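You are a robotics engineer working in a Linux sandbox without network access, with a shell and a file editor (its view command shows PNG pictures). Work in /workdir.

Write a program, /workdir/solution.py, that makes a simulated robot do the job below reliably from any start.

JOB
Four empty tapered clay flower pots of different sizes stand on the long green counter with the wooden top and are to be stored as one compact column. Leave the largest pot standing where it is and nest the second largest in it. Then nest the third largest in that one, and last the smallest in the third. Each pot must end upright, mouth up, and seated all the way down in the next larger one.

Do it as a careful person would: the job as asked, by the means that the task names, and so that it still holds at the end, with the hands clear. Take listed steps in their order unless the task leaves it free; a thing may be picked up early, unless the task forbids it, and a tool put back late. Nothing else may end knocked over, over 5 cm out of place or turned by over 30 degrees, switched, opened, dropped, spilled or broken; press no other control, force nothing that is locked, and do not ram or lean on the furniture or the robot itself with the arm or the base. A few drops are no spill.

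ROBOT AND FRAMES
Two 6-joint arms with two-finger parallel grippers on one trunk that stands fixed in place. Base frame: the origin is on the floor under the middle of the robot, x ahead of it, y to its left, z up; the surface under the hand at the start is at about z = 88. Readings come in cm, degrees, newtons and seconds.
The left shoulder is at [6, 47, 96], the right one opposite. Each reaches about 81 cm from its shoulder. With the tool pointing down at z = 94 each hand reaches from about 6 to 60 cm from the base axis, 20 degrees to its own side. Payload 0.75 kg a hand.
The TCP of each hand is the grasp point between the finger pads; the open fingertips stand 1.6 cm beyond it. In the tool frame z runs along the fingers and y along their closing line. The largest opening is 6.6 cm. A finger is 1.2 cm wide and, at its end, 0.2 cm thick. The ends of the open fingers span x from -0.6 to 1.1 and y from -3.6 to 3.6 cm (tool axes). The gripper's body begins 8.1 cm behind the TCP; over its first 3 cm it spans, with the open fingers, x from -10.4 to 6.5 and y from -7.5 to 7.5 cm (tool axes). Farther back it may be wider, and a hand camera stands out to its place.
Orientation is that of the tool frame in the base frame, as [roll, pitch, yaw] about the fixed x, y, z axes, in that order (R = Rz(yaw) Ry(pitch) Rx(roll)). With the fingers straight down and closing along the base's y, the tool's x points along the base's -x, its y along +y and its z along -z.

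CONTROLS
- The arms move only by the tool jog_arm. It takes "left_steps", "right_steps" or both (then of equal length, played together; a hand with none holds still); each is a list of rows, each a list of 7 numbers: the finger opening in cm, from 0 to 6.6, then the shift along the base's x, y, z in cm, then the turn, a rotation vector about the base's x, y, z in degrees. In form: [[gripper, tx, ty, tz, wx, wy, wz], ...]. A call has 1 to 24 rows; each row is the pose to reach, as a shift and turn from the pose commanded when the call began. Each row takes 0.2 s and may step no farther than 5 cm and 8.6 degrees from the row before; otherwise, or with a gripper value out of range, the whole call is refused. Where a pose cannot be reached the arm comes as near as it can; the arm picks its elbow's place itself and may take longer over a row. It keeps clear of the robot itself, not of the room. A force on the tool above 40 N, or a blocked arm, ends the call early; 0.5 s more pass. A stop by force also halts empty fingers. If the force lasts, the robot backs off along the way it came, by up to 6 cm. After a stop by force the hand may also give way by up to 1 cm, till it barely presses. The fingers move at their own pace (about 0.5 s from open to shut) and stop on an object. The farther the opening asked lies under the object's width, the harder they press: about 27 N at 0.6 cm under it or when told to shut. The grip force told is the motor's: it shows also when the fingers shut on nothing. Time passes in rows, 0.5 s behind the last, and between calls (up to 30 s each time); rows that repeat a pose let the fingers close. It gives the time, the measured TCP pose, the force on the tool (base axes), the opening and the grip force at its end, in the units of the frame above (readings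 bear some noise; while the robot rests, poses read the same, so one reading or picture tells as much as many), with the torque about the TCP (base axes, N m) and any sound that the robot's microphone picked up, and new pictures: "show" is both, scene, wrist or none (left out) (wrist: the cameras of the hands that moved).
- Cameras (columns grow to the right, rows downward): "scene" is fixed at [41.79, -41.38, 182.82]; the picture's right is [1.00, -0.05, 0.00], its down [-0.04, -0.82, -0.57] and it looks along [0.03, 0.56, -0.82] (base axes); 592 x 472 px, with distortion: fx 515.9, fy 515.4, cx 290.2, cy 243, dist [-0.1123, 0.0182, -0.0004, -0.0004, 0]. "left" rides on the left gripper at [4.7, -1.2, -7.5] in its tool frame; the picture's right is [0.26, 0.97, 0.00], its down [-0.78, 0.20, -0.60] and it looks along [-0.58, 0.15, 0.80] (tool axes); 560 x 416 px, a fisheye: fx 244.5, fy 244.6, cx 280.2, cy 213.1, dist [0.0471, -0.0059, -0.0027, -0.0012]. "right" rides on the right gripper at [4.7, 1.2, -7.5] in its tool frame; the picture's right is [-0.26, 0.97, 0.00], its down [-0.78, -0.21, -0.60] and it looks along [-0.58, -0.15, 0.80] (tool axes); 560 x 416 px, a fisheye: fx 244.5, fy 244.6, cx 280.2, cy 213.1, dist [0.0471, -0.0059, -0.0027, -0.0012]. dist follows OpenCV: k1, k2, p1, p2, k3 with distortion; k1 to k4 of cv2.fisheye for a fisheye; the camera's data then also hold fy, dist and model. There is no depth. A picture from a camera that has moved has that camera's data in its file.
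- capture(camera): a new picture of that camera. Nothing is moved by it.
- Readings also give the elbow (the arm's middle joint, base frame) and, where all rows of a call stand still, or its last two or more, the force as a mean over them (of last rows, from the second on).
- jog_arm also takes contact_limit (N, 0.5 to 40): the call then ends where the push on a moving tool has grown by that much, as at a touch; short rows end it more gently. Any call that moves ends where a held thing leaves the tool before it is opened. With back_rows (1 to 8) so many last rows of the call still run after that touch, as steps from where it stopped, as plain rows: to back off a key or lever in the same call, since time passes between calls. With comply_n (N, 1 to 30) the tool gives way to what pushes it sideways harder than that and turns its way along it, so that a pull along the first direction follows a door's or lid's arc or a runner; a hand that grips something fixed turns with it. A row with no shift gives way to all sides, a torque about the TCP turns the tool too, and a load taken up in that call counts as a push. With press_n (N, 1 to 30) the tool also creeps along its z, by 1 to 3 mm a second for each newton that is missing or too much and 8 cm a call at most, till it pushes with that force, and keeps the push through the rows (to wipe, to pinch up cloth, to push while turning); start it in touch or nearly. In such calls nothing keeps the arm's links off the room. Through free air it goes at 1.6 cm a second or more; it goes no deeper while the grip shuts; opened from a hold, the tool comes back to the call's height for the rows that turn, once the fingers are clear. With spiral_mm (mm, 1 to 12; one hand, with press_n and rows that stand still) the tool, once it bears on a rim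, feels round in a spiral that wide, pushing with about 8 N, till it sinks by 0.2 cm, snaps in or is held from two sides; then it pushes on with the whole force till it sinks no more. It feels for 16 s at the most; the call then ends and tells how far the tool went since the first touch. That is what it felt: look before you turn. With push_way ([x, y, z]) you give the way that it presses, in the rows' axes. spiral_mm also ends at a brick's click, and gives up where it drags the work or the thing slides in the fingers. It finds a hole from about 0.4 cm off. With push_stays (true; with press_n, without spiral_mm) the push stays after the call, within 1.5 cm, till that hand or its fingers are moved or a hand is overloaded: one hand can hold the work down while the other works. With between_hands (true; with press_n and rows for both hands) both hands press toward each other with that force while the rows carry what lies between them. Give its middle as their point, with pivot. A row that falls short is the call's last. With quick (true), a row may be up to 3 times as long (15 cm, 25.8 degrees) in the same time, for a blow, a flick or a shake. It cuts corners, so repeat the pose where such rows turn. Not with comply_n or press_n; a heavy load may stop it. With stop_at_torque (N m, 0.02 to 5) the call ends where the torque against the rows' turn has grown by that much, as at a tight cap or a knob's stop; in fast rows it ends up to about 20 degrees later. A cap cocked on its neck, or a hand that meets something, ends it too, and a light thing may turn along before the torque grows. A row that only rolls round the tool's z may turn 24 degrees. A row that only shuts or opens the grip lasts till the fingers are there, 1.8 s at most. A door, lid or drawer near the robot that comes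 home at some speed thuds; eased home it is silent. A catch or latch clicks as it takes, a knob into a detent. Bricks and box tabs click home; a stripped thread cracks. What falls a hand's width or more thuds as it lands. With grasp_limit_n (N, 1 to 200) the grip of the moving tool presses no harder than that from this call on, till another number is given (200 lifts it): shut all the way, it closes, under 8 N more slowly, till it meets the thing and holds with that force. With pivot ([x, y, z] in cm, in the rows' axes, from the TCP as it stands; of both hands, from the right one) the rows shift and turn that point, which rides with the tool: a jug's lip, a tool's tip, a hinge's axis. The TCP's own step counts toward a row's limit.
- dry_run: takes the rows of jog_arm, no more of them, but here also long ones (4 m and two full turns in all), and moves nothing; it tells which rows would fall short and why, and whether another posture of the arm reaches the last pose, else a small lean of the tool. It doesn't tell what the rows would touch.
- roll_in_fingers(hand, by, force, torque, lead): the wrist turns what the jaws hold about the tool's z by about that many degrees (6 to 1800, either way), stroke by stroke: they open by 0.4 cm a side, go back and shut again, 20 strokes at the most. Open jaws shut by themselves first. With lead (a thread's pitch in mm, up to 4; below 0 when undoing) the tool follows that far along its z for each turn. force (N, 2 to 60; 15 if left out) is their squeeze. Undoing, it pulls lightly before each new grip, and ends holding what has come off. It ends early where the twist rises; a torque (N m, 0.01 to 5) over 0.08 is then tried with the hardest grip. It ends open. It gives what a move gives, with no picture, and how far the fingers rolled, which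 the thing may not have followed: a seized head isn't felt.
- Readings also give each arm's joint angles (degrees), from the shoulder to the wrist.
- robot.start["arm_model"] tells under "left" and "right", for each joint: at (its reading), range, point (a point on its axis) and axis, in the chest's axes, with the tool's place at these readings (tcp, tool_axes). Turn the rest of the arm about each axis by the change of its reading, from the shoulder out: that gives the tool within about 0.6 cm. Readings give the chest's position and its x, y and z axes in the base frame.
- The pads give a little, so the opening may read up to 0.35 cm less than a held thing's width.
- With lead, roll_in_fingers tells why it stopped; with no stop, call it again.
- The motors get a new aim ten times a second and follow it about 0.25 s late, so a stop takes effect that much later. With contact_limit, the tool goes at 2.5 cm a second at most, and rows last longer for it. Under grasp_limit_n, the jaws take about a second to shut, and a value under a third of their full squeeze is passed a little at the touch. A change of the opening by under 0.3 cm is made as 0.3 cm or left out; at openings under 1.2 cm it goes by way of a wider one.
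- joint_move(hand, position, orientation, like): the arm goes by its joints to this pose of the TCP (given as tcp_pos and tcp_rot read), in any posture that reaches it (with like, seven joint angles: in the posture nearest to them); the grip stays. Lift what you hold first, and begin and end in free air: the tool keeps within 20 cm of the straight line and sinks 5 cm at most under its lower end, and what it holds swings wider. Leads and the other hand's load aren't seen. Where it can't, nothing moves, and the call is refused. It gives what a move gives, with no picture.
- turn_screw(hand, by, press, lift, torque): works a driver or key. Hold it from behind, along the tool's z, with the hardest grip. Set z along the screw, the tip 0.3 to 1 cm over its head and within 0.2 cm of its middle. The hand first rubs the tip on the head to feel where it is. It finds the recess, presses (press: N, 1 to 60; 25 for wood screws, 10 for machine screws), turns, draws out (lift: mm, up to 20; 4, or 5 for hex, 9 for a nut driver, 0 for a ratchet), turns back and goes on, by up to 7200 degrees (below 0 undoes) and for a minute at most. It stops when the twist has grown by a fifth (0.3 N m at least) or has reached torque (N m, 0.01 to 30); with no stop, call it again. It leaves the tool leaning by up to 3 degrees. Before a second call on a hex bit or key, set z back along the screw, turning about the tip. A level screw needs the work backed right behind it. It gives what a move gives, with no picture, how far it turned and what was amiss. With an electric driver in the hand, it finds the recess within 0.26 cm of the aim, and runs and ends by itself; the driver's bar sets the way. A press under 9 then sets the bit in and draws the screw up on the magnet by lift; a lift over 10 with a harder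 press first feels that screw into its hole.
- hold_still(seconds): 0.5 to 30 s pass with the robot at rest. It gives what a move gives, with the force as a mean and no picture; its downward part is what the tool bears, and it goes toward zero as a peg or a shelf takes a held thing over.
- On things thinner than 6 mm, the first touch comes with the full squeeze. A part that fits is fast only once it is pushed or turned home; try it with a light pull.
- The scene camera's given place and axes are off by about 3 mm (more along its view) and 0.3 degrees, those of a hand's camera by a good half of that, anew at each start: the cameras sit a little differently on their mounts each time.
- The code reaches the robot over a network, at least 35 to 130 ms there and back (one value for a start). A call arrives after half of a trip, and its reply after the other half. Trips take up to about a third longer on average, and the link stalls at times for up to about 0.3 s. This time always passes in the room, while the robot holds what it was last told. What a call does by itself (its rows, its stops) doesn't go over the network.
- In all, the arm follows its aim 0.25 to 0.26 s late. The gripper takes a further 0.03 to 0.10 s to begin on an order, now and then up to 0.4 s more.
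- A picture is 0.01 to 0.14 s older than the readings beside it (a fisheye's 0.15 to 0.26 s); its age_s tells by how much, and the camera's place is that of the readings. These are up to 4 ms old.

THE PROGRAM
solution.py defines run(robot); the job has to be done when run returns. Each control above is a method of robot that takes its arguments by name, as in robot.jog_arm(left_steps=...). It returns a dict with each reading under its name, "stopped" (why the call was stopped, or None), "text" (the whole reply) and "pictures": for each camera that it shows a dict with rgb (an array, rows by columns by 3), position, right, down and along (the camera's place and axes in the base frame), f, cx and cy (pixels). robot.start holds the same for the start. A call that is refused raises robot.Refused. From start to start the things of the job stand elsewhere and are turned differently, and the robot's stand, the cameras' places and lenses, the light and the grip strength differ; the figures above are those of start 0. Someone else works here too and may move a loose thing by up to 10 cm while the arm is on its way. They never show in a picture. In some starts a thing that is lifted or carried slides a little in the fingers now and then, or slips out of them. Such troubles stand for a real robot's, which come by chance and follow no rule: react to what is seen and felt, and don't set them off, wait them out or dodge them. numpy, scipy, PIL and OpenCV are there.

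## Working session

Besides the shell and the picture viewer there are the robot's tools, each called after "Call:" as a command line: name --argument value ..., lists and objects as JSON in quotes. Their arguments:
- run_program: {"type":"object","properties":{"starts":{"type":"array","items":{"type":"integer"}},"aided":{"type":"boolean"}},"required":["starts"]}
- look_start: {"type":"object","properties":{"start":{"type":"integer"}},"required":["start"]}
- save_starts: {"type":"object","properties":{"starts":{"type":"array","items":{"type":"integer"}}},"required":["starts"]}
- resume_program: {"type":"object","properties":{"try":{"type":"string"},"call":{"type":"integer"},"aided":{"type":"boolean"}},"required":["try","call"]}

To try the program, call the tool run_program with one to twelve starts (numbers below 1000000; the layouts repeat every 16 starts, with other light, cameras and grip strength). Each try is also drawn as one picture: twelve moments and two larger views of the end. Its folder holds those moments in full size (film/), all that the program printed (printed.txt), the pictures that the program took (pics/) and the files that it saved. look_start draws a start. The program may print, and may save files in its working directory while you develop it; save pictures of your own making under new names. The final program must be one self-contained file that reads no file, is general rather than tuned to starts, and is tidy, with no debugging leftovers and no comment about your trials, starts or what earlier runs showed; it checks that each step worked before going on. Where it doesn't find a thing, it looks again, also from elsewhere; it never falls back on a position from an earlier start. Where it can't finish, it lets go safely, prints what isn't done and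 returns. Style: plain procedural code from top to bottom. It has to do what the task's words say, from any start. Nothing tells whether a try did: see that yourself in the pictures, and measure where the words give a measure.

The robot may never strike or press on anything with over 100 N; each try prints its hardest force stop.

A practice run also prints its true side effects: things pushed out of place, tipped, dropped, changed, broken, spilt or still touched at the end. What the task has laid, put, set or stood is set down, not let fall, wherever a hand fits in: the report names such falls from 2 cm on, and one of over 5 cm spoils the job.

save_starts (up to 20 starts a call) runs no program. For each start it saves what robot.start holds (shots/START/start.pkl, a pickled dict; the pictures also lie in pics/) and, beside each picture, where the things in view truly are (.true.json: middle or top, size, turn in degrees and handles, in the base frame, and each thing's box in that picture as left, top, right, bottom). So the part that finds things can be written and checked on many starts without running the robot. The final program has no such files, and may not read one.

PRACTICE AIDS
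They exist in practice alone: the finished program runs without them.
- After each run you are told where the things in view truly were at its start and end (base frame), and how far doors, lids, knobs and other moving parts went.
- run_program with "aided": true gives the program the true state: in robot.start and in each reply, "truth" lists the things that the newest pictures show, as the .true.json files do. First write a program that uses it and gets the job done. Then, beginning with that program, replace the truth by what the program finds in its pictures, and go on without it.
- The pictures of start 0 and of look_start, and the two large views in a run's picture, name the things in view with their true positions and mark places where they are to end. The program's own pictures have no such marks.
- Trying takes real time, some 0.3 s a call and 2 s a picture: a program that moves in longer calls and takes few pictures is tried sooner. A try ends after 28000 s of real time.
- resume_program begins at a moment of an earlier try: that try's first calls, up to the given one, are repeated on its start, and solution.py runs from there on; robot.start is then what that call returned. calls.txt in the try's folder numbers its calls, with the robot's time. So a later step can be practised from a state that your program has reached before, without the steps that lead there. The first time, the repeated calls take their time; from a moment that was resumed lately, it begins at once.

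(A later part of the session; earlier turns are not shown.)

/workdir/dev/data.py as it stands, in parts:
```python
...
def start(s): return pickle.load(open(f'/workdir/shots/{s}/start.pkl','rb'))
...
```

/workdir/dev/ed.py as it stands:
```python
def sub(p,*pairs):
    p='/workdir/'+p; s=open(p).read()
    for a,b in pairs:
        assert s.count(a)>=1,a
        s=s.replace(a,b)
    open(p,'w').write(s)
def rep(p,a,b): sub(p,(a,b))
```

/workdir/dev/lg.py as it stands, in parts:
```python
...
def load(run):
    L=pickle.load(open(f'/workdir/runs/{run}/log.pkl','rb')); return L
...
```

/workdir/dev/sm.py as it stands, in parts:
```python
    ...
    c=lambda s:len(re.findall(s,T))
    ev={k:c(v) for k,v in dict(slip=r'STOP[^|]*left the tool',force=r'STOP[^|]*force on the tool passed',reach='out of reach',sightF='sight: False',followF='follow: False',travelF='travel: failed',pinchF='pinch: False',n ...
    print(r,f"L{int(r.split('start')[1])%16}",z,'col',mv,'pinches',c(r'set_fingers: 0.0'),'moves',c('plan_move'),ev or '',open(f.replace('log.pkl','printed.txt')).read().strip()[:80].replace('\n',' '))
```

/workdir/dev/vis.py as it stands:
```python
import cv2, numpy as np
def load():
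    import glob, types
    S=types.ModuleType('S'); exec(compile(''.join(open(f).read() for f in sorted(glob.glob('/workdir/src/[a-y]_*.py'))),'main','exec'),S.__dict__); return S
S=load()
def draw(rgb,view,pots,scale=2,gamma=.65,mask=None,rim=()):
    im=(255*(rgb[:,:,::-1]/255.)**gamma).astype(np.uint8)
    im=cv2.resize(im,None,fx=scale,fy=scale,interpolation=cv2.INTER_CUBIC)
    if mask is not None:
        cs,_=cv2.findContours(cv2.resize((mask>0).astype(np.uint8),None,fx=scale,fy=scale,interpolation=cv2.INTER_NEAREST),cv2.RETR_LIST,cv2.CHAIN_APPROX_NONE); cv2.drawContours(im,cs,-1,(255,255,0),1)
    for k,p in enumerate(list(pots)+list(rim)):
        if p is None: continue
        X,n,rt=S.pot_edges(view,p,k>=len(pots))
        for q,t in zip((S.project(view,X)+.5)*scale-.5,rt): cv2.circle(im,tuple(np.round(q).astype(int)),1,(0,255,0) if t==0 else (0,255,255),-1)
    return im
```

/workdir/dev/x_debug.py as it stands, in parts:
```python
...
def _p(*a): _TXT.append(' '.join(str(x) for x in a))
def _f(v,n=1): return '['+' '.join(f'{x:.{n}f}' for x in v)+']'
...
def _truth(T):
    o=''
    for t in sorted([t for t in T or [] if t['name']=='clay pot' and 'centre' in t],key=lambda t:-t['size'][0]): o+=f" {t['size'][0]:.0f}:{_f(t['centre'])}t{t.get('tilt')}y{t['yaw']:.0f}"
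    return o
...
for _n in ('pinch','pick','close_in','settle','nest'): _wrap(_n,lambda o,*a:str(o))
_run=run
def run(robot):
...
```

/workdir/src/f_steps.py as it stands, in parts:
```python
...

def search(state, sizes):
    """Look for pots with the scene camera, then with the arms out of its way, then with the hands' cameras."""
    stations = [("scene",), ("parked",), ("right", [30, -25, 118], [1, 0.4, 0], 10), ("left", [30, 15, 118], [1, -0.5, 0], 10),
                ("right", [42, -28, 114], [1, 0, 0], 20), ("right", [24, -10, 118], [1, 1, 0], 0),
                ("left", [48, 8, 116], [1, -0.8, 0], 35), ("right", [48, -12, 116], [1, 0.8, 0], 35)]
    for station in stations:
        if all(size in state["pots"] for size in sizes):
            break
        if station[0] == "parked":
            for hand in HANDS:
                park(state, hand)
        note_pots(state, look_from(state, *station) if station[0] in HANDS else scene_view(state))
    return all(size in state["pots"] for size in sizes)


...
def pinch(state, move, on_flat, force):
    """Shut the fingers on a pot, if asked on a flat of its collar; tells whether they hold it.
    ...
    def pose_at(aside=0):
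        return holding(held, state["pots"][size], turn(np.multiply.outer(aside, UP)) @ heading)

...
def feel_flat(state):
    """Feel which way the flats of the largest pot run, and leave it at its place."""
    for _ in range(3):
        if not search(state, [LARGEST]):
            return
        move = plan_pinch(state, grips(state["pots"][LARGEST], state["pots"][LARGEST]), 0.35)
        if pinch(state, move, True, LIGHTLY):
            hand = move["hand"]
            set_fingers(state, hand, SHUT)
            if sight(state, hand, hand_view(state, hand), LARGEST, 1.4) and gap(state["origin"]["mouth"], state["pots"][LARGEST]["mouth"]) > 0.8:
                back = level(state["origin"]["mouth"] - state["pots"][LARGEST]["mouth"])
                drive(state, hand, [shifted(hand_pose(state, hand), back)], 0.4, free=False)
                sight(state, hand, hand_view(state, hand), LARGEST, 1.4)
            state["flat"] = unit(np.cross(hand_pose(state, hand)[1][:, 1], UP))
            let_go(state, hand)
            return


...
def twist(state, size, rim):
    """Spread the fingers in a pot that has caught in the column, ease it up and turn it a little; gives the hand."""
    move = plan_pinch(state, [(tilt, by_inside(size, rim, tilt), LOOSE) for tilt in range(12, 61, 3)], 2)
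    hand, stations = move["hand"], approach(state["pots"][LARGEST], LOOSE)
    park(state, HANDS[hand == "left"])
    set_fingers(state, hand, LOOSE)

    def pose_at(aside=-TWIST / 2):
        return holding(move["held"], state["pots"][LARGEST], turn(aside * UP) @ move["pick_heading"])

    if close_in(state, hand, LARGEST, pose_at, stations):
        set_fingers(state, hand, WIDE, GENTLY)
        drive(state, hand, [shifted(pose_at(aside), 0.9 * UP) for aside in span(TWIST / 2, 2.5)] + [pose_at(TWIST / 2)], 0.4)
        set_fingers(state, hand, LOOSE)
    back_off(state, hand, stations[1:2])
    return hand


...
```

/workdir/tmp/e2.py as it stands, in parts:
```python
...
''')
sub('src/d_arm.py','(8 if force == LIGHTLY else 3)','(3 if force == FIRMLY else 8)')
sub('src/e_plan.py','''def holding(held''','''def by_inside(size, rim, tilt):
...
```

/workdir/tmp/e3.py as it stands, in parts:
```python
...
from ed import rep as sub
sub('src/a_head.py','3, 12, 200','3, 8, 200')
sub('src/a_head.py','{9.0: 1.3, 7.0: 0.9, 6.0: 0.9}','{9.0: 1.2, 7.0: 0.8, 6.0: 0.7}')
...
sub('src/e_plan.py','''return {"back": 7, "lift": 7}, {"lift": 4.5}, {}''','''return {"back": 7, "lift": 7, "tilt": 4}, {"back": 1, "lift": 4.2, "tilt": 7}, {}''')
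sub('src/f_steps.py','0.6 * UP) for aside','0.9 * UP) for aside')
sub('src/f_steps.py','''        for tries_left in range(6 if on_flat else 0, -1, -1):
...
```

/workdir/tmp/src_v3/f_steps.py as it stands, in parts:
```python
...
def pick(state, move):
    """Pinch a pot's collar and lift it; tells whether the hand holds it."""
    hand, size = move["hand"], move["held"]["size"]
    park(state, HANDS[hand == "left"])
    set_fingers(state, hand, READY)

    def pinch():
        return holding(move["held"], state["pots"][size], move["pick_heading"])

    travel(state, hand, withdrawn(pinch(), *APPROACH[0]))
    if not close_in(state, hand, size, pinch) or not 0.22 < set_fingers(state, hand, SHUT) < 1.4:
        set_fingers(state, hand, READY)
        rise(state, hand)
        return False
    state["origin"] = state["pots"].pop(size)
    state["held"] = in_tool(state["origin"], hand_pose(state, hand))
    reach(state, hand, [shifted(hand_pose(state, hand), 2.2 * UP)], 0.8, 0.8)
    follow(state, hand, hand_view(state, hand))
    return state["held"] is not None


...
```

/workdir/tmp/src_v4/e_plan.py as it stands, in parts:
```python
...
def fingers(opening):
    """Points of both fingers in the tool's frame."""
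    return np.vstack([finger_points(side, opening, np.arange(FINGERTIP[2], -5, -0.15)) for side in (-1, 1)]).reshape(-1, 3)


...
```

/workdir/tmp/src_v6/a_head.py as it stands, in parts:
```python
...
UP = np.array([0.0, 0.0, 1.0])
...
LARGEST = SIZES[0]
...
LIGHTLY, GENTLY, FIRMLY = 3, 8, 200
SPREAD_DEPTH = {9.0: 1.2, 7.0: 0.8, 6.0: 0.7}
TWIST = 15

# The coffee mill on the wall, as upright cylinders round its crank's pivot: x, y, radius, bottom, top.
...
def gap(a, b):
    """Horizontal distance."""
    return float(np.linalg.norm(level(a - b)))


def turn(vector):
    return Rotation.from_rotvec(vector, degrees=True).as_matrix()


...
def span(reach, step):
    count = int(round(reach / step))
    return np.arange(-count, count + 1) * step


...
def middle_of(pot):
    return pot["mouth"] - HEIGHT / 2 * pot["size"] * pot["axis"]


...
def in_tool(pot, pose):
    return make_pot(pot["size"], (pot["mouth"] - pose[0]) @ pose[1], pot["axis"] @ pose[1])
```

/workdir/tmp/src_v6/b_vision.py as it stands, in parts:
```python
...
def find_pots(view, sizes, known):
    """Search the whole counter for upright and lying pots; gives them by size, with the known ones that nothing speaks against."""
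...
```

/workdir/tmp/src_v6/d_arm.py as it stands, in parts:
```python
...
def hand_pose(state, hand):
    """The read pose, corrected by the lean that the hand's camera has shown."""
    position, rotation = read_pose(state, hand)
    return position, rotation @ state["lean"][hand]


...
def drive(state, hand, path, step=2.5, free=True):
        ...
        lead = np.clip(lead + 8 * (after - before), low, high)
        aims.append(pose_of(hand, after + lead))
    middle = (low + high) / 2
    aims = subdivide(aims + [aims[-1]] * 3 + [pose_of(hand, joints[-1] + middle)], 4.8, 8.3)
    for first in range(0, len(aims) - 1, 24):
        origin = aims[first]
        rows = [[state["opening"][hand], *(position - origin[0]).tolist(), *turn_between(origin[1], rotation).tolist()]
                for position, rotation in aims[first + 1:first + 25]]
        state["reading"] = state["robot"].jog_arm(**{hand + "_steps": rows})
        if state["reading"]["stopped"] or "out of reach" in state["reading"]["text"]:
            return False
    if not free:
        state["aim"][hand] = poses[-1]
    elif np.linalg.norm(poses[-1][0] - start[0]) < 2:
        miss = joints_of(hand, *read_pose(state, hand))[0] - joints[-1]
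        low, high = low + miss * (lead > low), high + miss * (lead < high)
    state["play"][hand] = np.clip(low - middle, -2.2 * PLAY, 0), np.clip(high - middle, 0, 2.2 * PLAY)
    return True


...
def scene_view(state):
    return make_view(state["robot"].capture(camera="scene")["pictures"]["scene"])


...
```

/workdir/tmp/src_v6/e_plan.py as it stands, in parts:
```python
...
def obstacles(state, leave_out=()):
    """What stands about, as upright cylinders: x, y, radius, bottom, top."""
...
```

```bash
cd /workdir && cp -r src tmp/src_v6b && python - <<'E'
import sys; sys.path.insert(0,'dev')
from ed import rep as sub
sub('src/a_head.py','''SPREAD_DEPTH = {9.0: 1.2, 7.0: 0.8, 6.0: 0.7}
TWIST = 15
''','''
# A caught pot is turned from inside: how deep the fingertips reach into it, and the angle of one stroke.
SPREAD_DEPTH = {9.0: 1.2, 7.0: 0.8, 6.0: 0.7}
TWIST = 17
''')
sub('src/f_steps.py','for aside in span(TWIST / 2, 2.5)] + [pose_at(TWIST / 2)], 0.4)','for aside in np.linspace(-TWIST / 2, TWIST / 2, 7)], 0.4)')
sub('src/d_arm.py','''        state["reading"] = state["robot"].jog_arm(**{hand + "_steps": rows})
        if state''','''        try:
            state["reading"] = state["robot"].jog_arm(**{hand + "_steps": rows})
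        except state["robot"].Refused:
            return False
        if state''')
E
cat > dev/x_moved.py <<'E'
_pm=plan_move; _done=set(); _dice=None
def plan_move(state,size):
    global _dice
    if _dice is None: _dice=np.random.default_rng(int(state['robot'].start['pictures']['scene']['rgb'].sum())%100000)
    if size not in _done:
        _done.add(size)
        who=size if _dice.random()<0.6 else LARGEST
        for k in range(200):
            d=_dice.uniform(4,10)*turn(_dice.uniform(0,360)*UP)[0]; m=state['pots'][who]['mouth']+d
            C=obstacles(state,[who])
            if (np.linalg.norm(m[:2]-C[:,:2],axis=1)-C[:,2]).min()>who/2+1 and 34<m[0]<66 and -28<m[1]<20:
                state['pots'][who]=dict(state['pots'][who],mouth=m); print(f'{size:.0f}: belief of {who:.0f} off by',np.round(d[:2]),end='; '); break
    return _pm(state,size)
E
python build.py dev/x_moved.py dev/x_debug.py
```

```text
1315 lines
```

Call:
run_program --starts '[2,5,8,11]' --aided true

```text
start 2: the program ran to its end; ended at 224 s after 145 calls; force stops 0; side effects: none; picture: runs/033_start2/film.png
truly, at the start (base frame, cm): clay pot middle [34.2, 8.9, 92.0], turned 96.0 degrees; clay pot middle [65.6, -35.4, 91.1], turned -61.0 degrees; clay pot top [34.2, 8.9, 88.5], turned 96.0 degrees; clay pot middle [47.5, -32.4, 90.7], turned 107.0 degrees; clay pot top [65.6, -35.4, 88.5], turned -61.0 degrees; batter jug middle [41.9, 39.8, 93.0], turned 30.0 degrees; waffle iron lid middle [52.8, 67.0, 98.0], turned to -0.0 degrees (shut 0.0, open 105.0); clay pot middle [53.8, -7.7, 92.9], turned 18.0 degrees; waffle iron middle [54.5, 67.0, 92.7], turned -90.0 degrees
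truly, at the end (base frame, cm): clay pot middle [54.2, -7.2, 92.9], turned 27.0 degrees; clay pot top [54.2, -7.2, 88.5], turned 27.0 degrees; clay pot middle [54.2, -7.2, 92.6], turned -18.0 degrees; clay pot top [54.2, -7.2, 89.4], turned 27.0 degrees; clay pot middle [54.2, -7.2, 94.0], turned 162.0 degrees; clay pot top [54.1, -7.2, 89.9], turned -18.0 degrees; batter jug middle [41.9, 39.8, 93.0], turned 30.0 degrees; waffle iron lid middle [52.8, 67.0, 98.0], turned to -0.0 degrees (shut 0.0, open 105.0); kettle lid middle [60.1, -68.5, 109.5], turned to -0.0 degrees (shut 0.0, open 82.0); waffle iron middle [54.5, 67.0, 92.7], turned -90.0 degrees; slice of bread middle [37.4, -78.0, 88.7]; kettle switch middle [50.4, -73.7, 91.8], turned to 0.0 degrees (shut 0.0, open 14.0); kettle middle [60.0, -71.3, 99.4], turned -90.0 degrees; coffee mill crank middle [70.6, -33.8, 109.5], turned to 0.0 degrees (shut 0.0, open 360.0)
truly, parts that move: waffle iron lid turns from 0 (shut) to 105 (open) degrees: -0 at the start, -0 to -0 on the way, -0 at the end; coffee mill crank turns from 0 (shut) to 360 (open) degrees: 0 at the start, 0 to 0 on the way, 0 at the end; Bougies drawer slides from 0 (shut) to 409 (open) mm: 0 at the start, 0 to 0 on the way, 0 at the end; Bouchons drawer slides from 0 (shut) to 409 (open) mm: 0 at the start, 0 to 0 on the way, 0 at the end; Serviettes drawer slides from 0 (shut) to 409 (open) mm: 0 at the start, 0 to 0 on the way, 0 at the end; Moules drawer slides from 0 (shut) to 409 (open) mm: 0 at the start, 0 to 0 on the way, 0 at the end; kettle lid turns from 0 (shut) to 82 (open) degrees: -0 at the start, -0 to -0 on the way, -0 at the end; kettle switch turns from 0 (shut) to 14 (open) degrees: 0 at the start, 0 to 0 on the way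, 0 at the end
9: belief of 9 off by [ 1. -4.]; 7: belief of 7 off by [-0.  9.]; 6: belief of 6 off by [3. 9.];

start 5: the program ran to its end; ended at 277 s after 168 calls; force stops 0; side effects: clay pot was pushed out of place; picture: runs/033_start5/film.png
truly, at the start (base frame, cm): clay pot middle [36.6, 15.0, 92.0], turned 40.0 degrees; clay pot middle [57.0, -12.5, 91.1], turned 159.0 degrees; clay pot top [36.6, 15.0, 88.5], turned 40.0 degrees; clay pot middle [38.8, -5.9, 90.7], turned 25.0 degrees; clay pot top [57.0, -12.5, 88.5], turned 159.0 degrees; clay pot middle [54.9, 0.4, 92.9], turned -89.0 degrees
truly, at the end (base frame, cm): clay pot middle [53.1, 4.9, 92.9], turned -11.0 degrees; clay pot top [53.1, 4.9, 88.5], turned -146.0 degrees; clay pot middle [53.1, 4.9, 92.6], turned 169.0 degrees; clay pot top [53.2, 4.9, 89.4], turned -11.0 degrees; clay pot middle [53.1, 4.9, 93.9], turned -11.0 degrees; clay pot top [53.1, 4.9, 89.9], turned 169.0 degrees; slice of bread middle [37.4, -63.0, 88.7]; kettle lid middle [60.1, -53.5, 109.5], turned to -0.0 degrees (shut 0.0, open 82.0); kettle switch middle [50.4, -58.7, 91.8], turned to 0.0 degrees (shut 0.0, open 14.0); kettle middle [60.0, -56.3, 99.4], turned -90.0 degrees; slice of bread middle [37.4, -78.0, 88.7]; kettle base middle [60.0, -53.2, 89.1], turned -90.0 degrees
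truly, parts that move: coffee mill crank turns from 0 (shut) to 360 (open) degrees: 0 at the start, 0 to 0 on the way, 0 at the end; kettle lid turns from 0 (shut) to 82 (open) degrees: -0 at the start, -0 to -0 on the way, -0 at the end; Bougies drawer slides from 0 (shut) to 409 (open) mm: 0 at the start, 0 to 0 on the way, 0 at the end; kettle switch turns from 0 (shut) to 14 (open) degrees: 0 at the start, 0 to 0 on the way, 0 at the end; Moules drawer slides from 0 (shut) to 409 (open) mm: 0 at the start, 0 to 0 on the way, 0 at the end; Bouchons drawer slides from 0 (shut) to 409 (open) mm: 0 at the start, 0 to 0 on the way, 0 at the end; Serviettes drawer slides from 0 (shut) to 409 (open) mm: 0 at the start, 0 to 0 on the way, 0 at the end
9: belief of 9 off by [5. 3.]; 7: belief of 11 off by [4. 4.]; 6: belief of 6 off by [ 4. -3.];

start 8: the program ran to its end; ended at 226 s after 141 calls; force stops 0; side effects: clay pot was pushed out of place; picture: runs/033_start8/film.png
truly, at the start (base frame, cm): clay pot middle [32.8, 4.8, 92.0], turned -7.0 degrees; clay pot top [46.6, -5.0, 88.5], turned 82.0 degrees; clay pot middle [50.2, -28.8, 91.1], turned 179.0 degrees; clay pot top [32.8, 4.8, 88.5], turned -7.0 degrees; clay pot middle [36.1, -31.2, 90.7], turned -96.0 degrees; clay pot top [50.2, -28.8, 88.5], turned 179.0 degrees; batter jug middle [36.9, 39.8, 93.0], turned 30.0 degrees; waffle iron lid middle [47.8, 67.0, 98.0], turned to -0.0 degrees (shut 0.0, open 105.0); waffle iron middle [49.5, 67.0, 92.7], turned -90.0 degrees; coffee mill crank middle [65.6, -33.8, 109.5], turned to 0.0 degrees (shut 0.0, open 360.0); clay pot middle [46.6, -5.0, 92.9], turned 82.0 degrees; cream jug middle [62.6, 32.6, 94.0], turned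 10.0 degrees
truly, at the end (base frame, cm): clay pot middle [48.0, -3.8, 92.9], turned -92.0 degrees; clay pot top [48.0, -3.8, 88.5], turned 43.0 degrees; clay pot middle [48.0, -3.8, 92.6], turned 178.0 degrees; clay pot top [48.0, -3.8, 89.4], turned -92.0 degrees; clay pot middle [48.0, -3.8, 93.9], turned -92.0 degrees; clay pot top [48.0, -3.8, 89.9], turned 178.0 degrees; batter jug middle [36.9, 39.8, 93.0], turned 30.0 degrees; waffle iron lid middle [47.8, 67.0, 98.0], turned to -0.0 degrees (shut 0.0, open 105.0); kettle lid middle [55.1, -68.5, 109.5], turned to -0.0 degrees (shut 0.0, open 82.0); waffle iron middle [49.5, 67.0, 92.7], turned -90.0 degrees; kettle switch middle [45.4, -73.7, 91.8], turned to 0.0 degrees (shut 0.0, open 14.0); coffee mill crank middle [65.6, -33.8, 109.5], turned to 0.0 degrees (shut 0.0, open 360.0); kettle middle [55.0, -71.3, 99.4], turned -90.0 degrees; slice of bread middle [32.4, -78.0, 88.7]; kettle base middle [55.0, -68.2, 89.1], turned -90.0 degrees; cream jug middle [62.6, 32.6, 94.0], turned 10.0 degrees
truly, parts that move: waffle iron lid turns from 0 (shut) to 105 (open) degrees: -0 at the start, -0 to -0 on the way, -0 at the end; coffee mill crank turns from 0 (shut) to 360 (open) degrees: 0 at the start, 0 to 0 on the way, 0 at the end; Bougies drawer slides from 0 (shut) to 409 (open) mm: 0 at the start, 0 to 0 on the way, 0 at the end; kettle lid turns from 0 (shut) to 82 (open) degrees: -0 at the start, -0 to -0 on the way, -0 at the end; Bouchons drawer slides from 0 (shut) to 409 (open) mm: 0 at the start, 0 to 0 on the way, 0 at the end; Moules drawer slides from 0 (shut) to 409 (open) mm: 0 at the start, 0 to 0 on the way, 0 at the end; Serviettes drawer slides from 0 (shut) to 409 (open) mm: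 0 at the start, 0 to 0 on the way, 0 at the end; waffle iron switch turns from 0 (shut) to 48 (open) degrees: 0 at the start, 0 to 0 on the way, 0 at the end
9: belief of 9 off by [9. 0.]; 7: belief of 11 off by [ 5. -1.]; 6: belief of 6 off by [3. 6.];

start 11: the program ran to its end; ended at 279 s after 173 calls; force stops 0; side effects: none; picture: runs/033_start11/film.png
truly, at the start (base frame, cm): clay pot middle [34.3, 8.6, 92.0], turned 1.0 degrees; clay pot middle [55.6, -20.2, 91.1], turned 134.0 degrees; clay pot top [34.3, 8.6, 88.5], turned 1.0 degrees; clay pot middle [35.7, -8.3, 90.7], turned 39.0 degrees; clay pot top [55.6, -20.2, 88.5], turned 134.0 degrees; batter jug middle [41.9, 54.8, 93.0], turned 30.0 degrees; clay pot middle [52.9, 2.9, 92.9], turned 11.0 degrees; coffee mill crank middle [70.6, -18.8, 109.5], turned to 0.0 degrees (shut 0.0, open 360.0)
truly, at the end (base frame, cm): clay pot middle [53.1, 2.8, 92.9], turned -2.0 degrees; clay pot top [53.2, 2.8, 88.5], turned -2.0 degrees; clay pot middle [53.2, 2.8, 92.6], turned 133.0 degrees; clay pot top [53.1, 2.8, 89.4], turned -2.0 degrees; clay pot middle [53.2, 2.8, 94.0], turned 88.0 degrees; clay pot top [53.1, 2.8, 89.9], turned 133.0 degrees; batter jug middle [41.9, 54.8, 93.0], turned 30.0 degrees; slice of bread middle [37.4, -63.0, 88.7]; kettle lid middle [60.1, -53.5, 109.5], turned to -0.0 degrees (shut 0.0, open 82.0); kettle switch middle [50.4, -58.7, 91.8], turned to 0.0 degrees (shut 0.0, open 14.0); kettle middle [60.0, -56.3, 99.4], turned -90.0 degrees; kettle base middle [60.0, -53.2, 89.1], turned -90.0 degrees; slice of bread middle [37.4, -78.0, 88.7]
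truly, parts that move: coffee mill crank turns from 0 (shut) to 360 (open) degrees: 0 at the start, 0 to 0 on the way, 0 at the end; kettle lid turns from 0 (shut) to 82 (open) degrees: -0 at the start, -0 to -0 on the way, -0 at the end; Bougies drawer slides from 0 (shut) to 409 (open) mm: 0 at the start, 0 to 0 on the way, 0 at the end; kettle switch turns from 0 (shut) to 14 (open) degrees: 0 at the start, 0 to 0 on the way, 0 at the end; Bouchons drawer slides from 0 (shut) to 409 (open) mm: 0 at the start, 0 to 0 on the way, 0 at the end; Moules drawer slides from 0 (shut) to 409 (open) mm: 0 at the start, 0 to 0 on the way, 0 at the end
9: belief of 11 off by [-3.  3.]; 7: belief of 11 off by [-3. -8.]; 6: belief of 6 off by [ 2. -5.];
```

```bash
cd /workdir && python dev/sm.py 033; cat dev/tr.sh; cat dev/seg.sh; ls runs/033_start8; grep -n "plan_move\|plan_pinch\|STOP\|False\|failed\|look_into_column:\|nest:" runs/033_start8/trace.txt | cut -c1-200
```

```text
033_start2 L2 9:92.9 7:92.6 6:94.0 col 0.6cm 9deg pinches 8 moves 6 {'sightF': 2, 'pinchF': 3} 9: belief of 9 off by [ 1. -4.]; 7: belief of 7 off by [-0.  9.]; 6: belief of 6
033_start5 L5 9:92.9 7:92.6 6:93.9 col 4.8cm -57deg pinches 8 moves 6 {'pinchF': 2} 9: belief of 9 off by [5. 3.]; 7: belief of 11 off by [4. 4.]; 6: belief of 6 of
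033_start8 L8 9:92.9 7:92.6 6:93.9 col 1.8cm -39deg pinches 6 moves 5 {'sightF': 2, 'pinchF': 2} 9: belief of 9 off by [9. 0.]; 7: belief of 11 off by [ 5. -1.]; 6: belief of 6 
033_start11 L11 9:92.9 7:92.6 6:94.0 col 0.3cm -13deg pinches 9 moves 5 {'sightF': 1, 'pinchF': 1} 9: belief of 11 off by [-3.  3.]; 7: belief of 11 off by [-3. -8.]; 6: belief of
#!/bin/bash
for r in "$@"; do echo "== $r"; grep -v ' view ' /workdir/runs/$r/trace.txt | grep -E "STOP|failed|False|none|plan_move|look_into_column:|plan_pinch|touch:|Error|set_fingers: 0" | sed -E 's/set_fingers: 0.0 f[0-9]+ -> ([0-9.]+) .* az /w\1@/; s/<lower_into_column|<nest|<run//g' | cut -c1-150 | awk '/ w[0-9.]+@/{printf "%s ",$2; n=1; next} {if(n)print ""; n=0; print}'; done
#!/bin/bash
# seg.sh RUN from to
awk -v a=$2 -v b=$3 '/^#/{n=substr($1,2)+0} n>=a&&n<=b' /workdir/runs/$1/trace.txt | sed -E 's/hand_view<//; s/<lower_into_column|<nest|<run|<settle|<squeeze_home//g' | cut -c1-${4:-150}
calls.txt
film
film.png
log.pkl
pics
printed.txt
solution.py
trace.txt
6:#4 plan_pinch: right c8 t21 h12
22:#18 plan_move: 9.0 right t33 s1 o3.0 c12 h72>57 nest True goal [47.2 -5.3 98.8]
25:#21 sight: False
27:#21 close_in: False
28:#22 pinch: False
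29:#22 pick: False
30:#22 plan_move: 9.0 right t21 s-1 o3.0 c8 h42>12 nest True goal [47.2 -5.3 98.8]
66:#57 look_into_column: 9.0 -0.97 true [0.0 -0.1 -0.9] col [46.9 -5.4]y79 t0 dyaw 0
68:#57 nest: True
69:#57 plan_move: 7.0 right t30 s-1 o3.0 c11 h18>12 nest True goal [52.6 -6.2 97.0]
98:#88 look_into_column: 7.0 -0.55 true [-0.2 0.0 -1.2] col [48.0 -3.9]y45 t1 dyaw -13
99:#88 plan_pinch: right c49 t24 h48
111:#105 look_into_column: 7.0 -1.30 true [0.0 0.0 -2.1] col [47.9 -3.9]y45 t0 dyaw 0
113:#105 nest: True
114:#105 plan_move: 6.0 right t24 s1 o3.0 c9 h36>57 nest True goal [48.3 -3.8 95.9]
117:#109 sight: False
119:#109 close_in: False
120:#110 pinch: False
121:#110 pick: False
122:#110 plan_move: 6.0 right t24 s-1 o3.0 c10 h24>12 nest True goal [48.3 -3.8 95.9]
151:#138 look_into_column: 6.0 0.75 true [0.0 0.0 -1.2] col [48.0 -3.8]y43 t0 dyaw 0
153:#138 nest: True
```

```bash
cd /workdir && bash dev/seg.sh 033_start8 57 106 210; echo; grep -n "plan_move\|plan_pinch\|STOP\|False\|failed\|look_into_column:\|nest:" runs/033_start5/trace.txt | cut -c1-200
```

```text
#57 view 99 look_into_column tcp [46.1 -6.7 107.6] open 2.99  11:[46.9 -5.4 92.9]t0y79 9:[46.9 -5.5 92.9]t0y-56 7:[50.2 -28.8 91.1]t0y179 6:[36.1 -31.2 90.7]t0y-96
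     fit 11 look_into_column at [47.21 -5.53 97.20] d [-0.11 -0.24 -0.48] ax [0.9 0.4] m 1.00 n 93 0.1s
#57 find_rim: [-0.97 0.89]
     fit 11 sight<look_into_column at [47.21 -5.53 97.20] d [-0.11 -0.24 -0.48] ax [0.9 0.4] m 1.00 n 93 0.1s
#57 look_into_column: 9.0 -0.97 true [0.0 -0.1 -0.9] col [46.9 -5.4]y79 t0 dyaw 0
#57 settle: True
#57 nest: True
#57 plan_move: 7.0 right t30 s-1 o3.0 c11 h18>12 nest True goal [52.6 -6.2 97.0]
#60 view 105 close_in<pinch tcp [44.2 -34.2 101.0] open 2.99  11:[46.9 -5.4 92.9]t0y79 9:[46.9 -5.5 92.9]t0y-56 7:[50.2 -28.8 91.1]t0y179 6:[36.1 -31.2 90.7]t0y-96
     fit 7 sight<close_in<pinch at [50.53 -28.73 93.88] d [0.22 -0.28 -0.42] ax [0.3 -1.2] m 0.97 n 57 0.0s
#64 view 113 close_in<pinch tcp [51.2 -32.0 98.5] open 2.99  11:[46.9 -5.4 92.9]t0y79 9:[46.9 -5.5 92.9]t0y-56 7:[50.2 -28.8 91.1]t0y179 6:[36.1 -31.2 90.7]t0y-96
     fit 7 sight<close_in<pinch at [50.46 -28.61 93.64] d [-0.10 0.20 -0.19] ax [0.0 0.9] m 0.95 n 104 0.1s
#67 close_in: True
#68 view 121 adjust<pinch tcp [51.2 -31.7 94.9] open 2.99  11:[46.9 -5.4 92.9]t0y79 9:[46.9 -5.5 92.9]t0y-56 7:[50.2 -28.8 91.1]t0y179 6:[36.1 -31.2 90.7]t0y-96
     fit 7 sight<adjust<pinch at [50.34 -28.53 93.78] d [-0.12 0.03 0.09] ax [0.0 -0.3] m 0.99 n 95 0.1s
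#69 set_fingers: 0.0 f200 -> 0.4 lean [-2.0 -2.1 0.6] az 18
#69 pinch: True
#71 view 126 pick tcp [51.2 -31.7 96.9] open 0.4  11:[46.9 -5.4 92.9]t0y79 9:[46.9 -5.5 92.9]t0y-56 7:[50.5 -28.9 93.1]t1y174 6:[36.1 -31.2 90.7]t0y-96
     fit 7 follow<pick at [50.66 -28.74 95.76] d [0.35 -0.20 0.00] ax [0.8 -0.2] m 0.98 n 71 0.1s
#71 pick: True
#73 view 130 check tcp [42.7 -4.2 106.8] open 0.4  11:[47.9 -3.8 92.9]t0y47 9:[47.9 -3.8 92.9]t0y-88 7:[42.2 -1.2 102.4]t3y170 6:[36.1 -31.2 90.7]t0y-96
     fit 7 follow<check at [42.71 -1.16 105.53] d [0.04 0.07 -0.11] ax [-6.0 1.4] m 0.97 n 58 0.1s
     fit 11 sight<check at [49.44 -4.08 97.91] d [-3.19 2.14 0.69] ax [-1.4 -1.3] m 1.00 n 63 0.1s
#76 view 137 check tcp [48.3 -7.7 107.9] open 0.4  11:[47.9 -3.8 92.9]t0y47 9:[47.9 -3.8 92.9]t0y-88 7:[48.3 -4.4 103.8]t10y169 6:[36.1 -31.2 90.7]t0y-96
     fit 11 sight<check at [48.81 -3.93 97.69] d [-0.49 0.27 -0.12] ax [0.2 -0.3] m 0.98 n 45 0.1s
#80 view 145 check tcp [48.5 -7.2 103.0] open 0.4  11:[47.9 -3.8 92.9]t0y47 9:[47.9 -3.8 92.9]t0y-88 7:[48.1 -4.0 98.9]t4y169 6:[36.1 -31.2 90.7]t0y-96
     fit 11 sight<check at [48.49 -3.91 97.54] d [-0.33 0.04 -0.23] ax [0.2 1.1] m 1.00 n 58 0.1s
#82 view 149 check tcp [48.8 -7.0 100.2] open 0.4  11:[47.9 -3.8 92.9]t0y47 9:[47.9 -3.8 92.9]t0y-88 7:[48.1 -3.9 96.1]t2y169 6:[36.1 -31.2 90.7]t0y-96
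     fit 11 sight<check at [48.32 -3.86 97.72] d [-0.18 -0.01 0.01] ax [-1.0 0.9] m 0.98 n 65 0.1s
#82 finger_room: 0.23
#83 touch: miss [-0.1 -0.1 -0.4] F [2 1 -2] lower_into_column
#84 set_fingers: 1.3 f200 -> 1.26 lean [-2.5 -0.8 0.8] az 12
#88 view 159 look_into_column tcp [46.6 -5.6 107.1] open 2.99  11:[48.0 -3.9 92.9]t0y45 9:[48.0 -4.0 92.9]t0y-90 7:[47.8 -3.9 93.5]t1y167 6:[36.1 -31.2 90.7]t0y-96
     fit 11 look_into_column at [48.25 -3.88 97.21] d [-0.04 -0.04 -0.51] ax [1.2 -0.3] m 1.00 n 91 0.1s
#88 find_rim: [-0.55 0.86]
     fit 11 sight<look_into_column at [48.25 -3.88 97.22] d [-0.04 -0.04 -0.50] ax [1.2 -0.3] m 1.00 n 91 0.1s
#88 look_into_column: 7.0 -0.55 true [-0.2 0.0 -1.2] col [48.0 -3.9]y45 t1 dyaw -13
#88 plan_pinch: right c49 t24 h48
#89 set_fingers: 1.3 f200 -> 1.3 lean [-1.8 -1.3 0.3] az 46
#91 view 165 close_in<twist tcp [43.0 -8.8 103.8] open 1.3  11:[48.0 -3.9 92.9]t0y45 9:[48.0 -4.0 92.9]t0y-90 7:[47.8 -3.9 93.5]t1y167 6:[36.1 -31.2 90.7]t0y-96
     fit 11 sight<close_in<twist at [48.55 -3.98 97.50] d [0.13 -0.06 0.26] ax [-0.8 0.4] m 0.96 n 75 0.1s
#95 view 173 close_in<twist tcp [47.7 -4.6 101.0] open 1.3  11:[48.0 -3.9 92.9]t0y45 9:[48.0 -4.0 92.9]t0y-90 7:[47.8 -3.9 93.5]t1y167 6:[36.1 -31.2 90.7]t0y-96
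     fit 11 sight<close_in<twist at [48.27 -3.88 97.48] d [-0.21 0.06 0.02] ax [0.1 0.3] m 0.96 n 82 0.1s
#98 close_in: True
#101 set_fingers: 1.3 f200 -> 1.26 lean [-2.5 -1.2 0.7] az 57
#105 view 190 look_into_column tcp [46.4 -6.0 106.8] open 2.95  11:[47.9 -3.9 92.9]t0y45 9:[47.9 -3.9 92.9]t0y-90 7:[47.9 -3.9 92.6]t0y180 6:[36.1 -31.2 90.7]t0y-96
     fit 11 look_into_column at [48.28 -3.81 97.33] d [0.00 0.06 -0.15] ax [0.6 -0.3] m 0.99 n 96 0.1s
#105 find_rim: [-1.30 0.70]
     fit 11 sight<look_into_column at [48.27 -3.82 97.34] d [-0.00 0.05 -0.14] ax [0.6 -0.2] m 0.97 n 95 0.1s
#105 look_into_column: 7.0 -1.30 true [0.0 0.0 -2.1] col [47.9 -3.9]y45 t0 dyaw 0
#105 settle: True
#105 nest: True
#105 plan_move: 6.0 right t24 s1 o3.0 c9 h36>57 nest True goal [48.3 -3.8 95.9]

6:#5 plan_pinch: right c17 t45 h60
20:#19 plan_move: 9.0 left t45 s1 o3.0 c16 h-36>-30 nest True goal [54.7 0.4 99.2]
23:#26 close_in: False
24:#27 pinch: False
25:#27 pick: False
26:#27 plan_move: 9.0 left t45 s-1 o3.0 c18 h-48>-75 nest True goal [54.7 0.4 99.2]
66:#70 look_into_column: 9.0 -0.92 true [0.0 0.0 -0.9] col [54.4 0.2]y-94 t1 dyaw 0
68:#70 nest: True
69:#70 plan_move: 7.0 right t33 s-1 o3.0 c5 h30>42 nest False goal [36.0 8.0 94.3]
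86:#92 plan_move: 7.0 left t45 s1 o3.0 c16 h-48>-30 nest True goal [59.2 5.1 97.3]
115:#123 look_into_column: 7.0 -1.25 true [0.0 0.0 -2.1] col [53.1 4.9]y-146 t0 dyaw 0
117:#123 nest: True
118:#123 plan_move: 6.0 left t42 s1 o3.0 c16 h-48>-30 nest True goal [53.5 5.5 96.2]
121:#127 close_in: False
122:#129 pinch: False
123:#129 pick: False
124:#129 plan_move: 6.0 left t33 s-1 o3.0 c13 h-60>-75 nest True goal [53.5 5.5 96.2]
158:#165 look_into_column: 6.0 0.80 true [0.0 0.0 -1.2] col [53.1 4.9]y-146 t0 dyaw 0
160:#165 nest: True
```

```bash
cd /workdir && cat > dev/t_jump.py <<'E'
import pickle,glob,numpy as np
n=0
for f in sorted(glob.glob('runs/*/log.pkl')):
    try: L=pickle.load(open(f,'rb'))
    except Exception as e: continue
    last={}; n+=1; tcp={}
    near={}
    for e in L:
        if e[0]=='call':
            for h in('left','right'): tcp[h]=np.array(e[4][h+'_tcp_pos'])
            for D,p in last.items(): near[D]=min(near.get(D,99),*[np.linalg.norm(t-p) for t in tcp.values()])
        if e[0]=='view' and e[4]:
            for t in e[4]:
                if t['name']=='clay pot' and 'centre' in t:
                    D=round(t['size'][0]); c=np.array(t['centre'])
                    if D in last and np.linalg.norm(c-last[D])>1.0 and near.get(D,99)>0.7*D+3.5 and last[D][2]<88.3+.45*D: print(f.split('/')[1],'call',e[1],D,last[D],c,'nearest tcp %.0f'%near.get(D,99),e[5])
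                    last[D]=c; near[D]=min([np.linalg.norm(t-c) for t in tcp.values()] or [99])
print(n)
E
python dev/t_jump.py
```

```text
014_start6 call 125 6 [ 49.3 -19.8  90.7] [ 48.5 -26.1  90.7] nearest tcp 11 hand_view<close_in<pick
014_start6 call 132 6 [ 48.5 -26.1  90.7] [ 48.2 -21.1  90.5] nearest tcp 10 hand_view<close_in<pick
033_start5 call 88 11 [54.4  0.2 92.9] [53.1  4.9 92.9] nearest tcp 16 hand_view<set_down<nest
033_start8 call 73 11 [46.9 -5.4 92.9] [47.9 -3.8 92.9] nearest tcp 15 hand_view<check<lower_into_column
95
```

```bash
cd /workdir && cat > dev/t_jump.py <<'E'
import pickle,glob,numpy as np
n=0
for f in sorted(glob.glob('runs/*/log.pkl')):
    try: L=pickle.load(open(f,'rb'))
    except Exception as e: continue
    last={}; n+=1; tcp={}
    near={}; op={}
    for e in L:
        if e[0]=='call':
            for h in('left','right'): tcp[h]=np.array(e[4][h+'_tcp_pos'])
            for D,p in last.items():
                near[D]=min(near.get(D,99),*[np.linalg.norm(t-p) for t in tcp.values()])
                op[D]=min(op.get(D,9),e[4]['left_opening'],e[4]['right_opening'])
        if e[0]=='view' and e[4]:
            for t in e[4]:
                if t['name']=='clay pot' and 'centre' in t:
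                    D=round(t['size'][0]); c=np.array(t['centre'])
                    if D in last and np.linalg.norm(c-last[D])>2.0 and op.get(D,9)>2 and last[D][2]<88.3+.45*D: print(f.split('/')[1],'call',e[1],D,last[D],c,'nearest tcp %.0f'%near.get(D,99),e[5])
                    last[D]=c; near[D]=min([np.linalg.norm(t-c) for t in tcp.values()] or [99]); op[D]=9
print(n)
E
python dev/t_jump.py
```

```text
014_start6 call 125 6 [ 49.3 -19.8  90.7] [ 48.5 -26.1  90.7] nearest tcp 11 hand_view<close_in<pick
014_start6 call 132 6 [ 48.5 -26.1  90.7] [ 48.2 -21.1  90.5] nearest tcp 10 hand_view<close_in<pick
014_start6 call 135 6 [ 48.2 -21.1  90.5] [ 47.7 -18.7  90.4] nearest tcp 7 scene_view<search<nest
032_start33 call 118 7 [ 51.1 -15.1  90.8] [ 50.4 -14.5  92.8] nearest tcp 2 hand_view<pick<nest
95
```

```bash
cd /workdir && grep -h "find_pots" runs/03[23]*/trace.txt runs/028*/trace.txt | cut -c1-140 | head -70; cat dev/t_scene.py | head -40
```

```text
#1 find_pots: 9:[28.3 23.1]1.25 7:[60.1 -17.7]1.24 11:[54.0 6.8]1.24 6:[36.6 -1.2]1.22
#98 find_pots: 6:[36.6 -1.2]1.22 11:[53.7 7.5]1.15 7:[41.8 18.1]1.00
#1 find_pots: 9:[34.5 8.2]1.34 11:[53.2 2.5]1.23 6:[35.9 -8.9]1.21 7:[56.0 -21.1]1.17
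#1 find_pots: 6:[28.1 -6.1]1.33 9:[29.0 20.6]1.19 7:[48.7 -16.6]1.10 11:[44.2 6.3]1.07
#1 find_pots: 11:[48.2 -14.0]1.17 6:[39.6 -37.9]1.14 9:[29.1 5.6]1.06 7:[56.4 -29.5]1.01
#1 find_pots: 6:[30.7 -22.6]1.34 7:[55.1 -22.1]1.08 9:[44.3 9.1]1.06 11:[48.9 -4.8]1.05
#1 find_pots: 6:[33.3 -19.3]1.17 11:[46.2 -13.5]0.93 7:[69.1 -18.7]0.88
#3 find_pots: 6:[33.3 -19.0]1.26 11:[46.2 -13.4]1.00 7:[69.1 -18.6]1.00
#7 find_pots: 6:[31.1 -16.9]1.20 7:[66.8 -15.6]1.06 11:[43.9 -10.8]0.95 9:[30.1 9.1]0.84
#79 find_pots: 6:[31.1 -16.9]1.20 11:[46.2 -13.1]1.07 7:[62.9 -18.8]0.87
#1 find_pots: 9:[38.8 6.3]1.09 11:[58.6 3.9]1.07 6:[43.6 -11.6]1.00 7:[67.4 -15.2]0.98
#1 find_pots: 7:[56.2 -26.4]1.36 6:[36.8 -26.5]1.29 9:[29.2 -0.3]1.27 11:[50.4 -5.8]1.23
#85 find_pots: 6:[36.8 -26.5]1.31 11:[49.9 -5.5]1.13
#88 find_pots: 6:[36.7 -26.5]1.31 11:[49.9 -5.5]1.14
#91 find_pots: 6:[36.8 -26.5]1.29 11:[50.1 -5.9]0.97 7L-27:[51.7 -15.5]0.89
#1 find_pots: 7:[66.0 -36.5]1.26 11:[54.0 -8.6]1.17 6:[47.6 -33.2]1.15 9:[34.3 8.3]0.85
#1 find_pots: 6:[33.4 -5.5]1.28 9:[33.6 22.4]1.26 7:[59.6 -25.5]1.25 11:[48.8 -1.2]1.23
#1 find_pots: 9:[36.6 14.7]1.21 6:[38.9 -6.2]1.18 11:[55.0 0.0]1.09 7:[57.1 -12.8]0.90
#1 find_pots: 6:[36.2 -20.5]1.29 9:[37.6 -3.5]1.16 11:[50.7 -9.5]1.14 7:[63.9 -32.7]1.13
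#92 find_pots: 6:[36.2 -20.5]1.29 7:[57.5 -26.9]1.19 11:[50.8 -10.1]1.12
#113 find_pots: 6:[36.2 -20.5]1.32 11:[50.8 -10.1]1.06 7:[50.8 -27.5]0.86
#1 find_pots: 7:[55.9 -21.1]1.18 9:[34.8 7.8]1.15 11:[53.1 2.1]1.09 6:[35.9 -9.1]1.05
#85 find_pots: 7:[56.3 -20.7]1.17 11:[53.3 2.0]1.06 6:[35.9 -9.1]1.05
#1 find_pots: 7:[65.8 -35.3]1.28 6:[47.7 -32.4]1.11 9:[34.5 9.2]1.04 11:[54.0 -7.2]0.75
#73 find_pots: 7:[65.8 -36.0]1.26 6:[47.7 -32.4]1.11 11:[54.9 -7.4]0.90
#107 find_pots: 6:[47.8 -33.0]1.35 11:[54.9 -7.6]0.90
#1 find_pots: 9:[36.6 14.2]1.30 6:[38.9 -6.7]1.30 11:[55.0 -0.3]1.20 7:[57.2 -13.2]1.07
#1 find_pots: 9:[33.1 5.1]1.26 6:[36.3 -30.9]1.26 11:[46.7 -4.6]1.20 7:[50.3 -28.4]1.19
#21 find_pots: 6:[36.3 -30.9]1.26 9:[32.5 4.6]1.24 7:[50.3 -28.4]1.19 11:[47.2 -5.3]0.90
#109 find_pots: 6:[36.9 -31.4]1.38 11:[48.3 -3.8]0.90
#1 find_pots: 7:[55.9 -21.1]1.18 9:[34.8 7.8]1.15 11:[53.1 2.1]1.09 6:[35.9 -9.1]1.05
#135 find_pots: 6L-155:[50.0 11.9]1.10 11:[52.3 4.4]0.90
#1 find_pots: 6:[29.9 -22.5]1.24 7:[54.1 -21.8]1.19 9:[43.5 9.5]1.19 11:[48.1 -4.3]1.06
#1 find_pots: 7:[68.9 -17.3]1.31 6:[33.2 -17.8]1.31 9:[33.0 7.3]1.31 11:[46.1 -11.9]1.29
#1 find_pots: 6:[36.6 -27.0]1.40 7:[55.9 -27.0]1.39 9:[29.3 -0.9]1.21 11:[50.4 -6.3]1.20
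#1 find_pots: 7:[66.0 -35.5]1.05 11:[54.5 -7.7]0.97 6:[48.3 -32.5]0.94 9:[35.2 8.9]0.94
#1 find_pots: 7:[58.1 -25.6]1.07 11:[47.7 -1.3]1.05 6:[32.5 -5.5]1.03 9:[32.8 22.2]0.76
#1 find_pots: 7:[65.8 -35.3]1.28 6:[47.7 -32.4]1.11 9:[34.5 9.2]1.04 11:[54.0 -7.2]0.75
#1 find_pots: 6:[40.5 -12.2]1.34 9:[33.8 0.8]1.30 7:[66.5 -17.8]1.28 11:[52.5 -0.8]1.26
#1 find_pots: 9:[36.9 15.0]1.32 6:[39.3 -5.9]1.18 7:[57.7 -12.6]1.07 11:[55.5 0.4]1.06
#1 find_pots: 7:[64.4 -35.3]1.39 11:[59.3 -4.7]1.27 6:[49.3 -19.7]1.25 9:[33.5 0.9]1.01
#140 find_pots: 6:[52.3 -19.0]1.17 11:[59.5 -5.2]0.90
#1 find_pots: 6:[35.3 -31.0]1.35 9:[32.1 4.8]1.22 11:[45.8 -5.0]1.20 7:[49.4 -28.7]1.09
#1 find_pots: 7:[66.0 -16.4]1.27 11:[52.3 0.4]1.24 6:[40.2 -10.6]1.24 9:[33.4 2.0]1.20
from vis import *; from data import *; import time,sys
for s in map(int,sys.argv[1:]):
    d=start(s); t=time.time(); v=S.make_view(d['pictures']['scene']); F=S.standing_pots(v,S.SIZES)
    o=''
    for D,x,y in pots(s):
        p=F.get(D)
        o+=f' | {D:.0f}: '+(f"{p['mouth'][0]-x:5.1f} {p['mouth'][1]-y:5.1f} sc {p['score']:.2f} m {p['match']:.2f}" if p else '  --- missing ---          ')
    print(f'{s:3d}',o,f'{time.time()-t:.1f}s')
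```

```bash
cd /workdir && python - <<'E'
import sys; sys.path.insert(0,'dev')
from ed import rep as sub
sub('src/f_steps.py','''def search(state, sizes):''','''def note_moves(state, held):
    """Note the new place of any pot that the scene camera clearly shows elsewhere, leaving out the one in the fingers."""
    known = {size: dict(pot, score=np.inf if size == held else 1.0) for size, pot in state["pots"].items()}
    for size, pot in find_pots(scene_view(state), [size for size in known if size != held], known).items():
        if gap(middle_of(pot), middle_of(known[size])) > 2.5:
            state["pots"][size] = pot


def search(state, sizes):''')
sub('src/f_steps.py','''    hand = move["hand"]
    if not pinch(state, move, move["nesting"], FIRMLY):
        return False
    state["held"] = in_tool(state["pots"].pop(move["held"]["size"]), hand_pose(state, hand))
''','''    hand, size = move["hand"], move["held"]["size"]
    if not pinch(state, move, move["nesting"], FIRMLY):
        return False
    note_moves(state, size)
    state["held"] = in_tool(state["pots"].pop(size), hand_pose(state, hand))
''')
sub('dev/x_debug.py','''_run=run''','''_nm=note_moves
def note_moves(s,D):
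    b=dict(s['pots']); _nm(s,D)
    for k,p in s['pots'].items():
        if p is not b[k]: _p(f"#{_ST['robot'].n} MOVED {k}",_f(b[k]['mouth']),_f(p['mouth']),_truth(_ST['robot'].truth))
_run=run''')
sub('dev/sm.py',"err='Traceback'","err='Traceback',moved='MOVED',twist='close_in<twist'")
E
python build.py dev/x_moved.py dev/x_debug.py
```

```text
1329 lines
```

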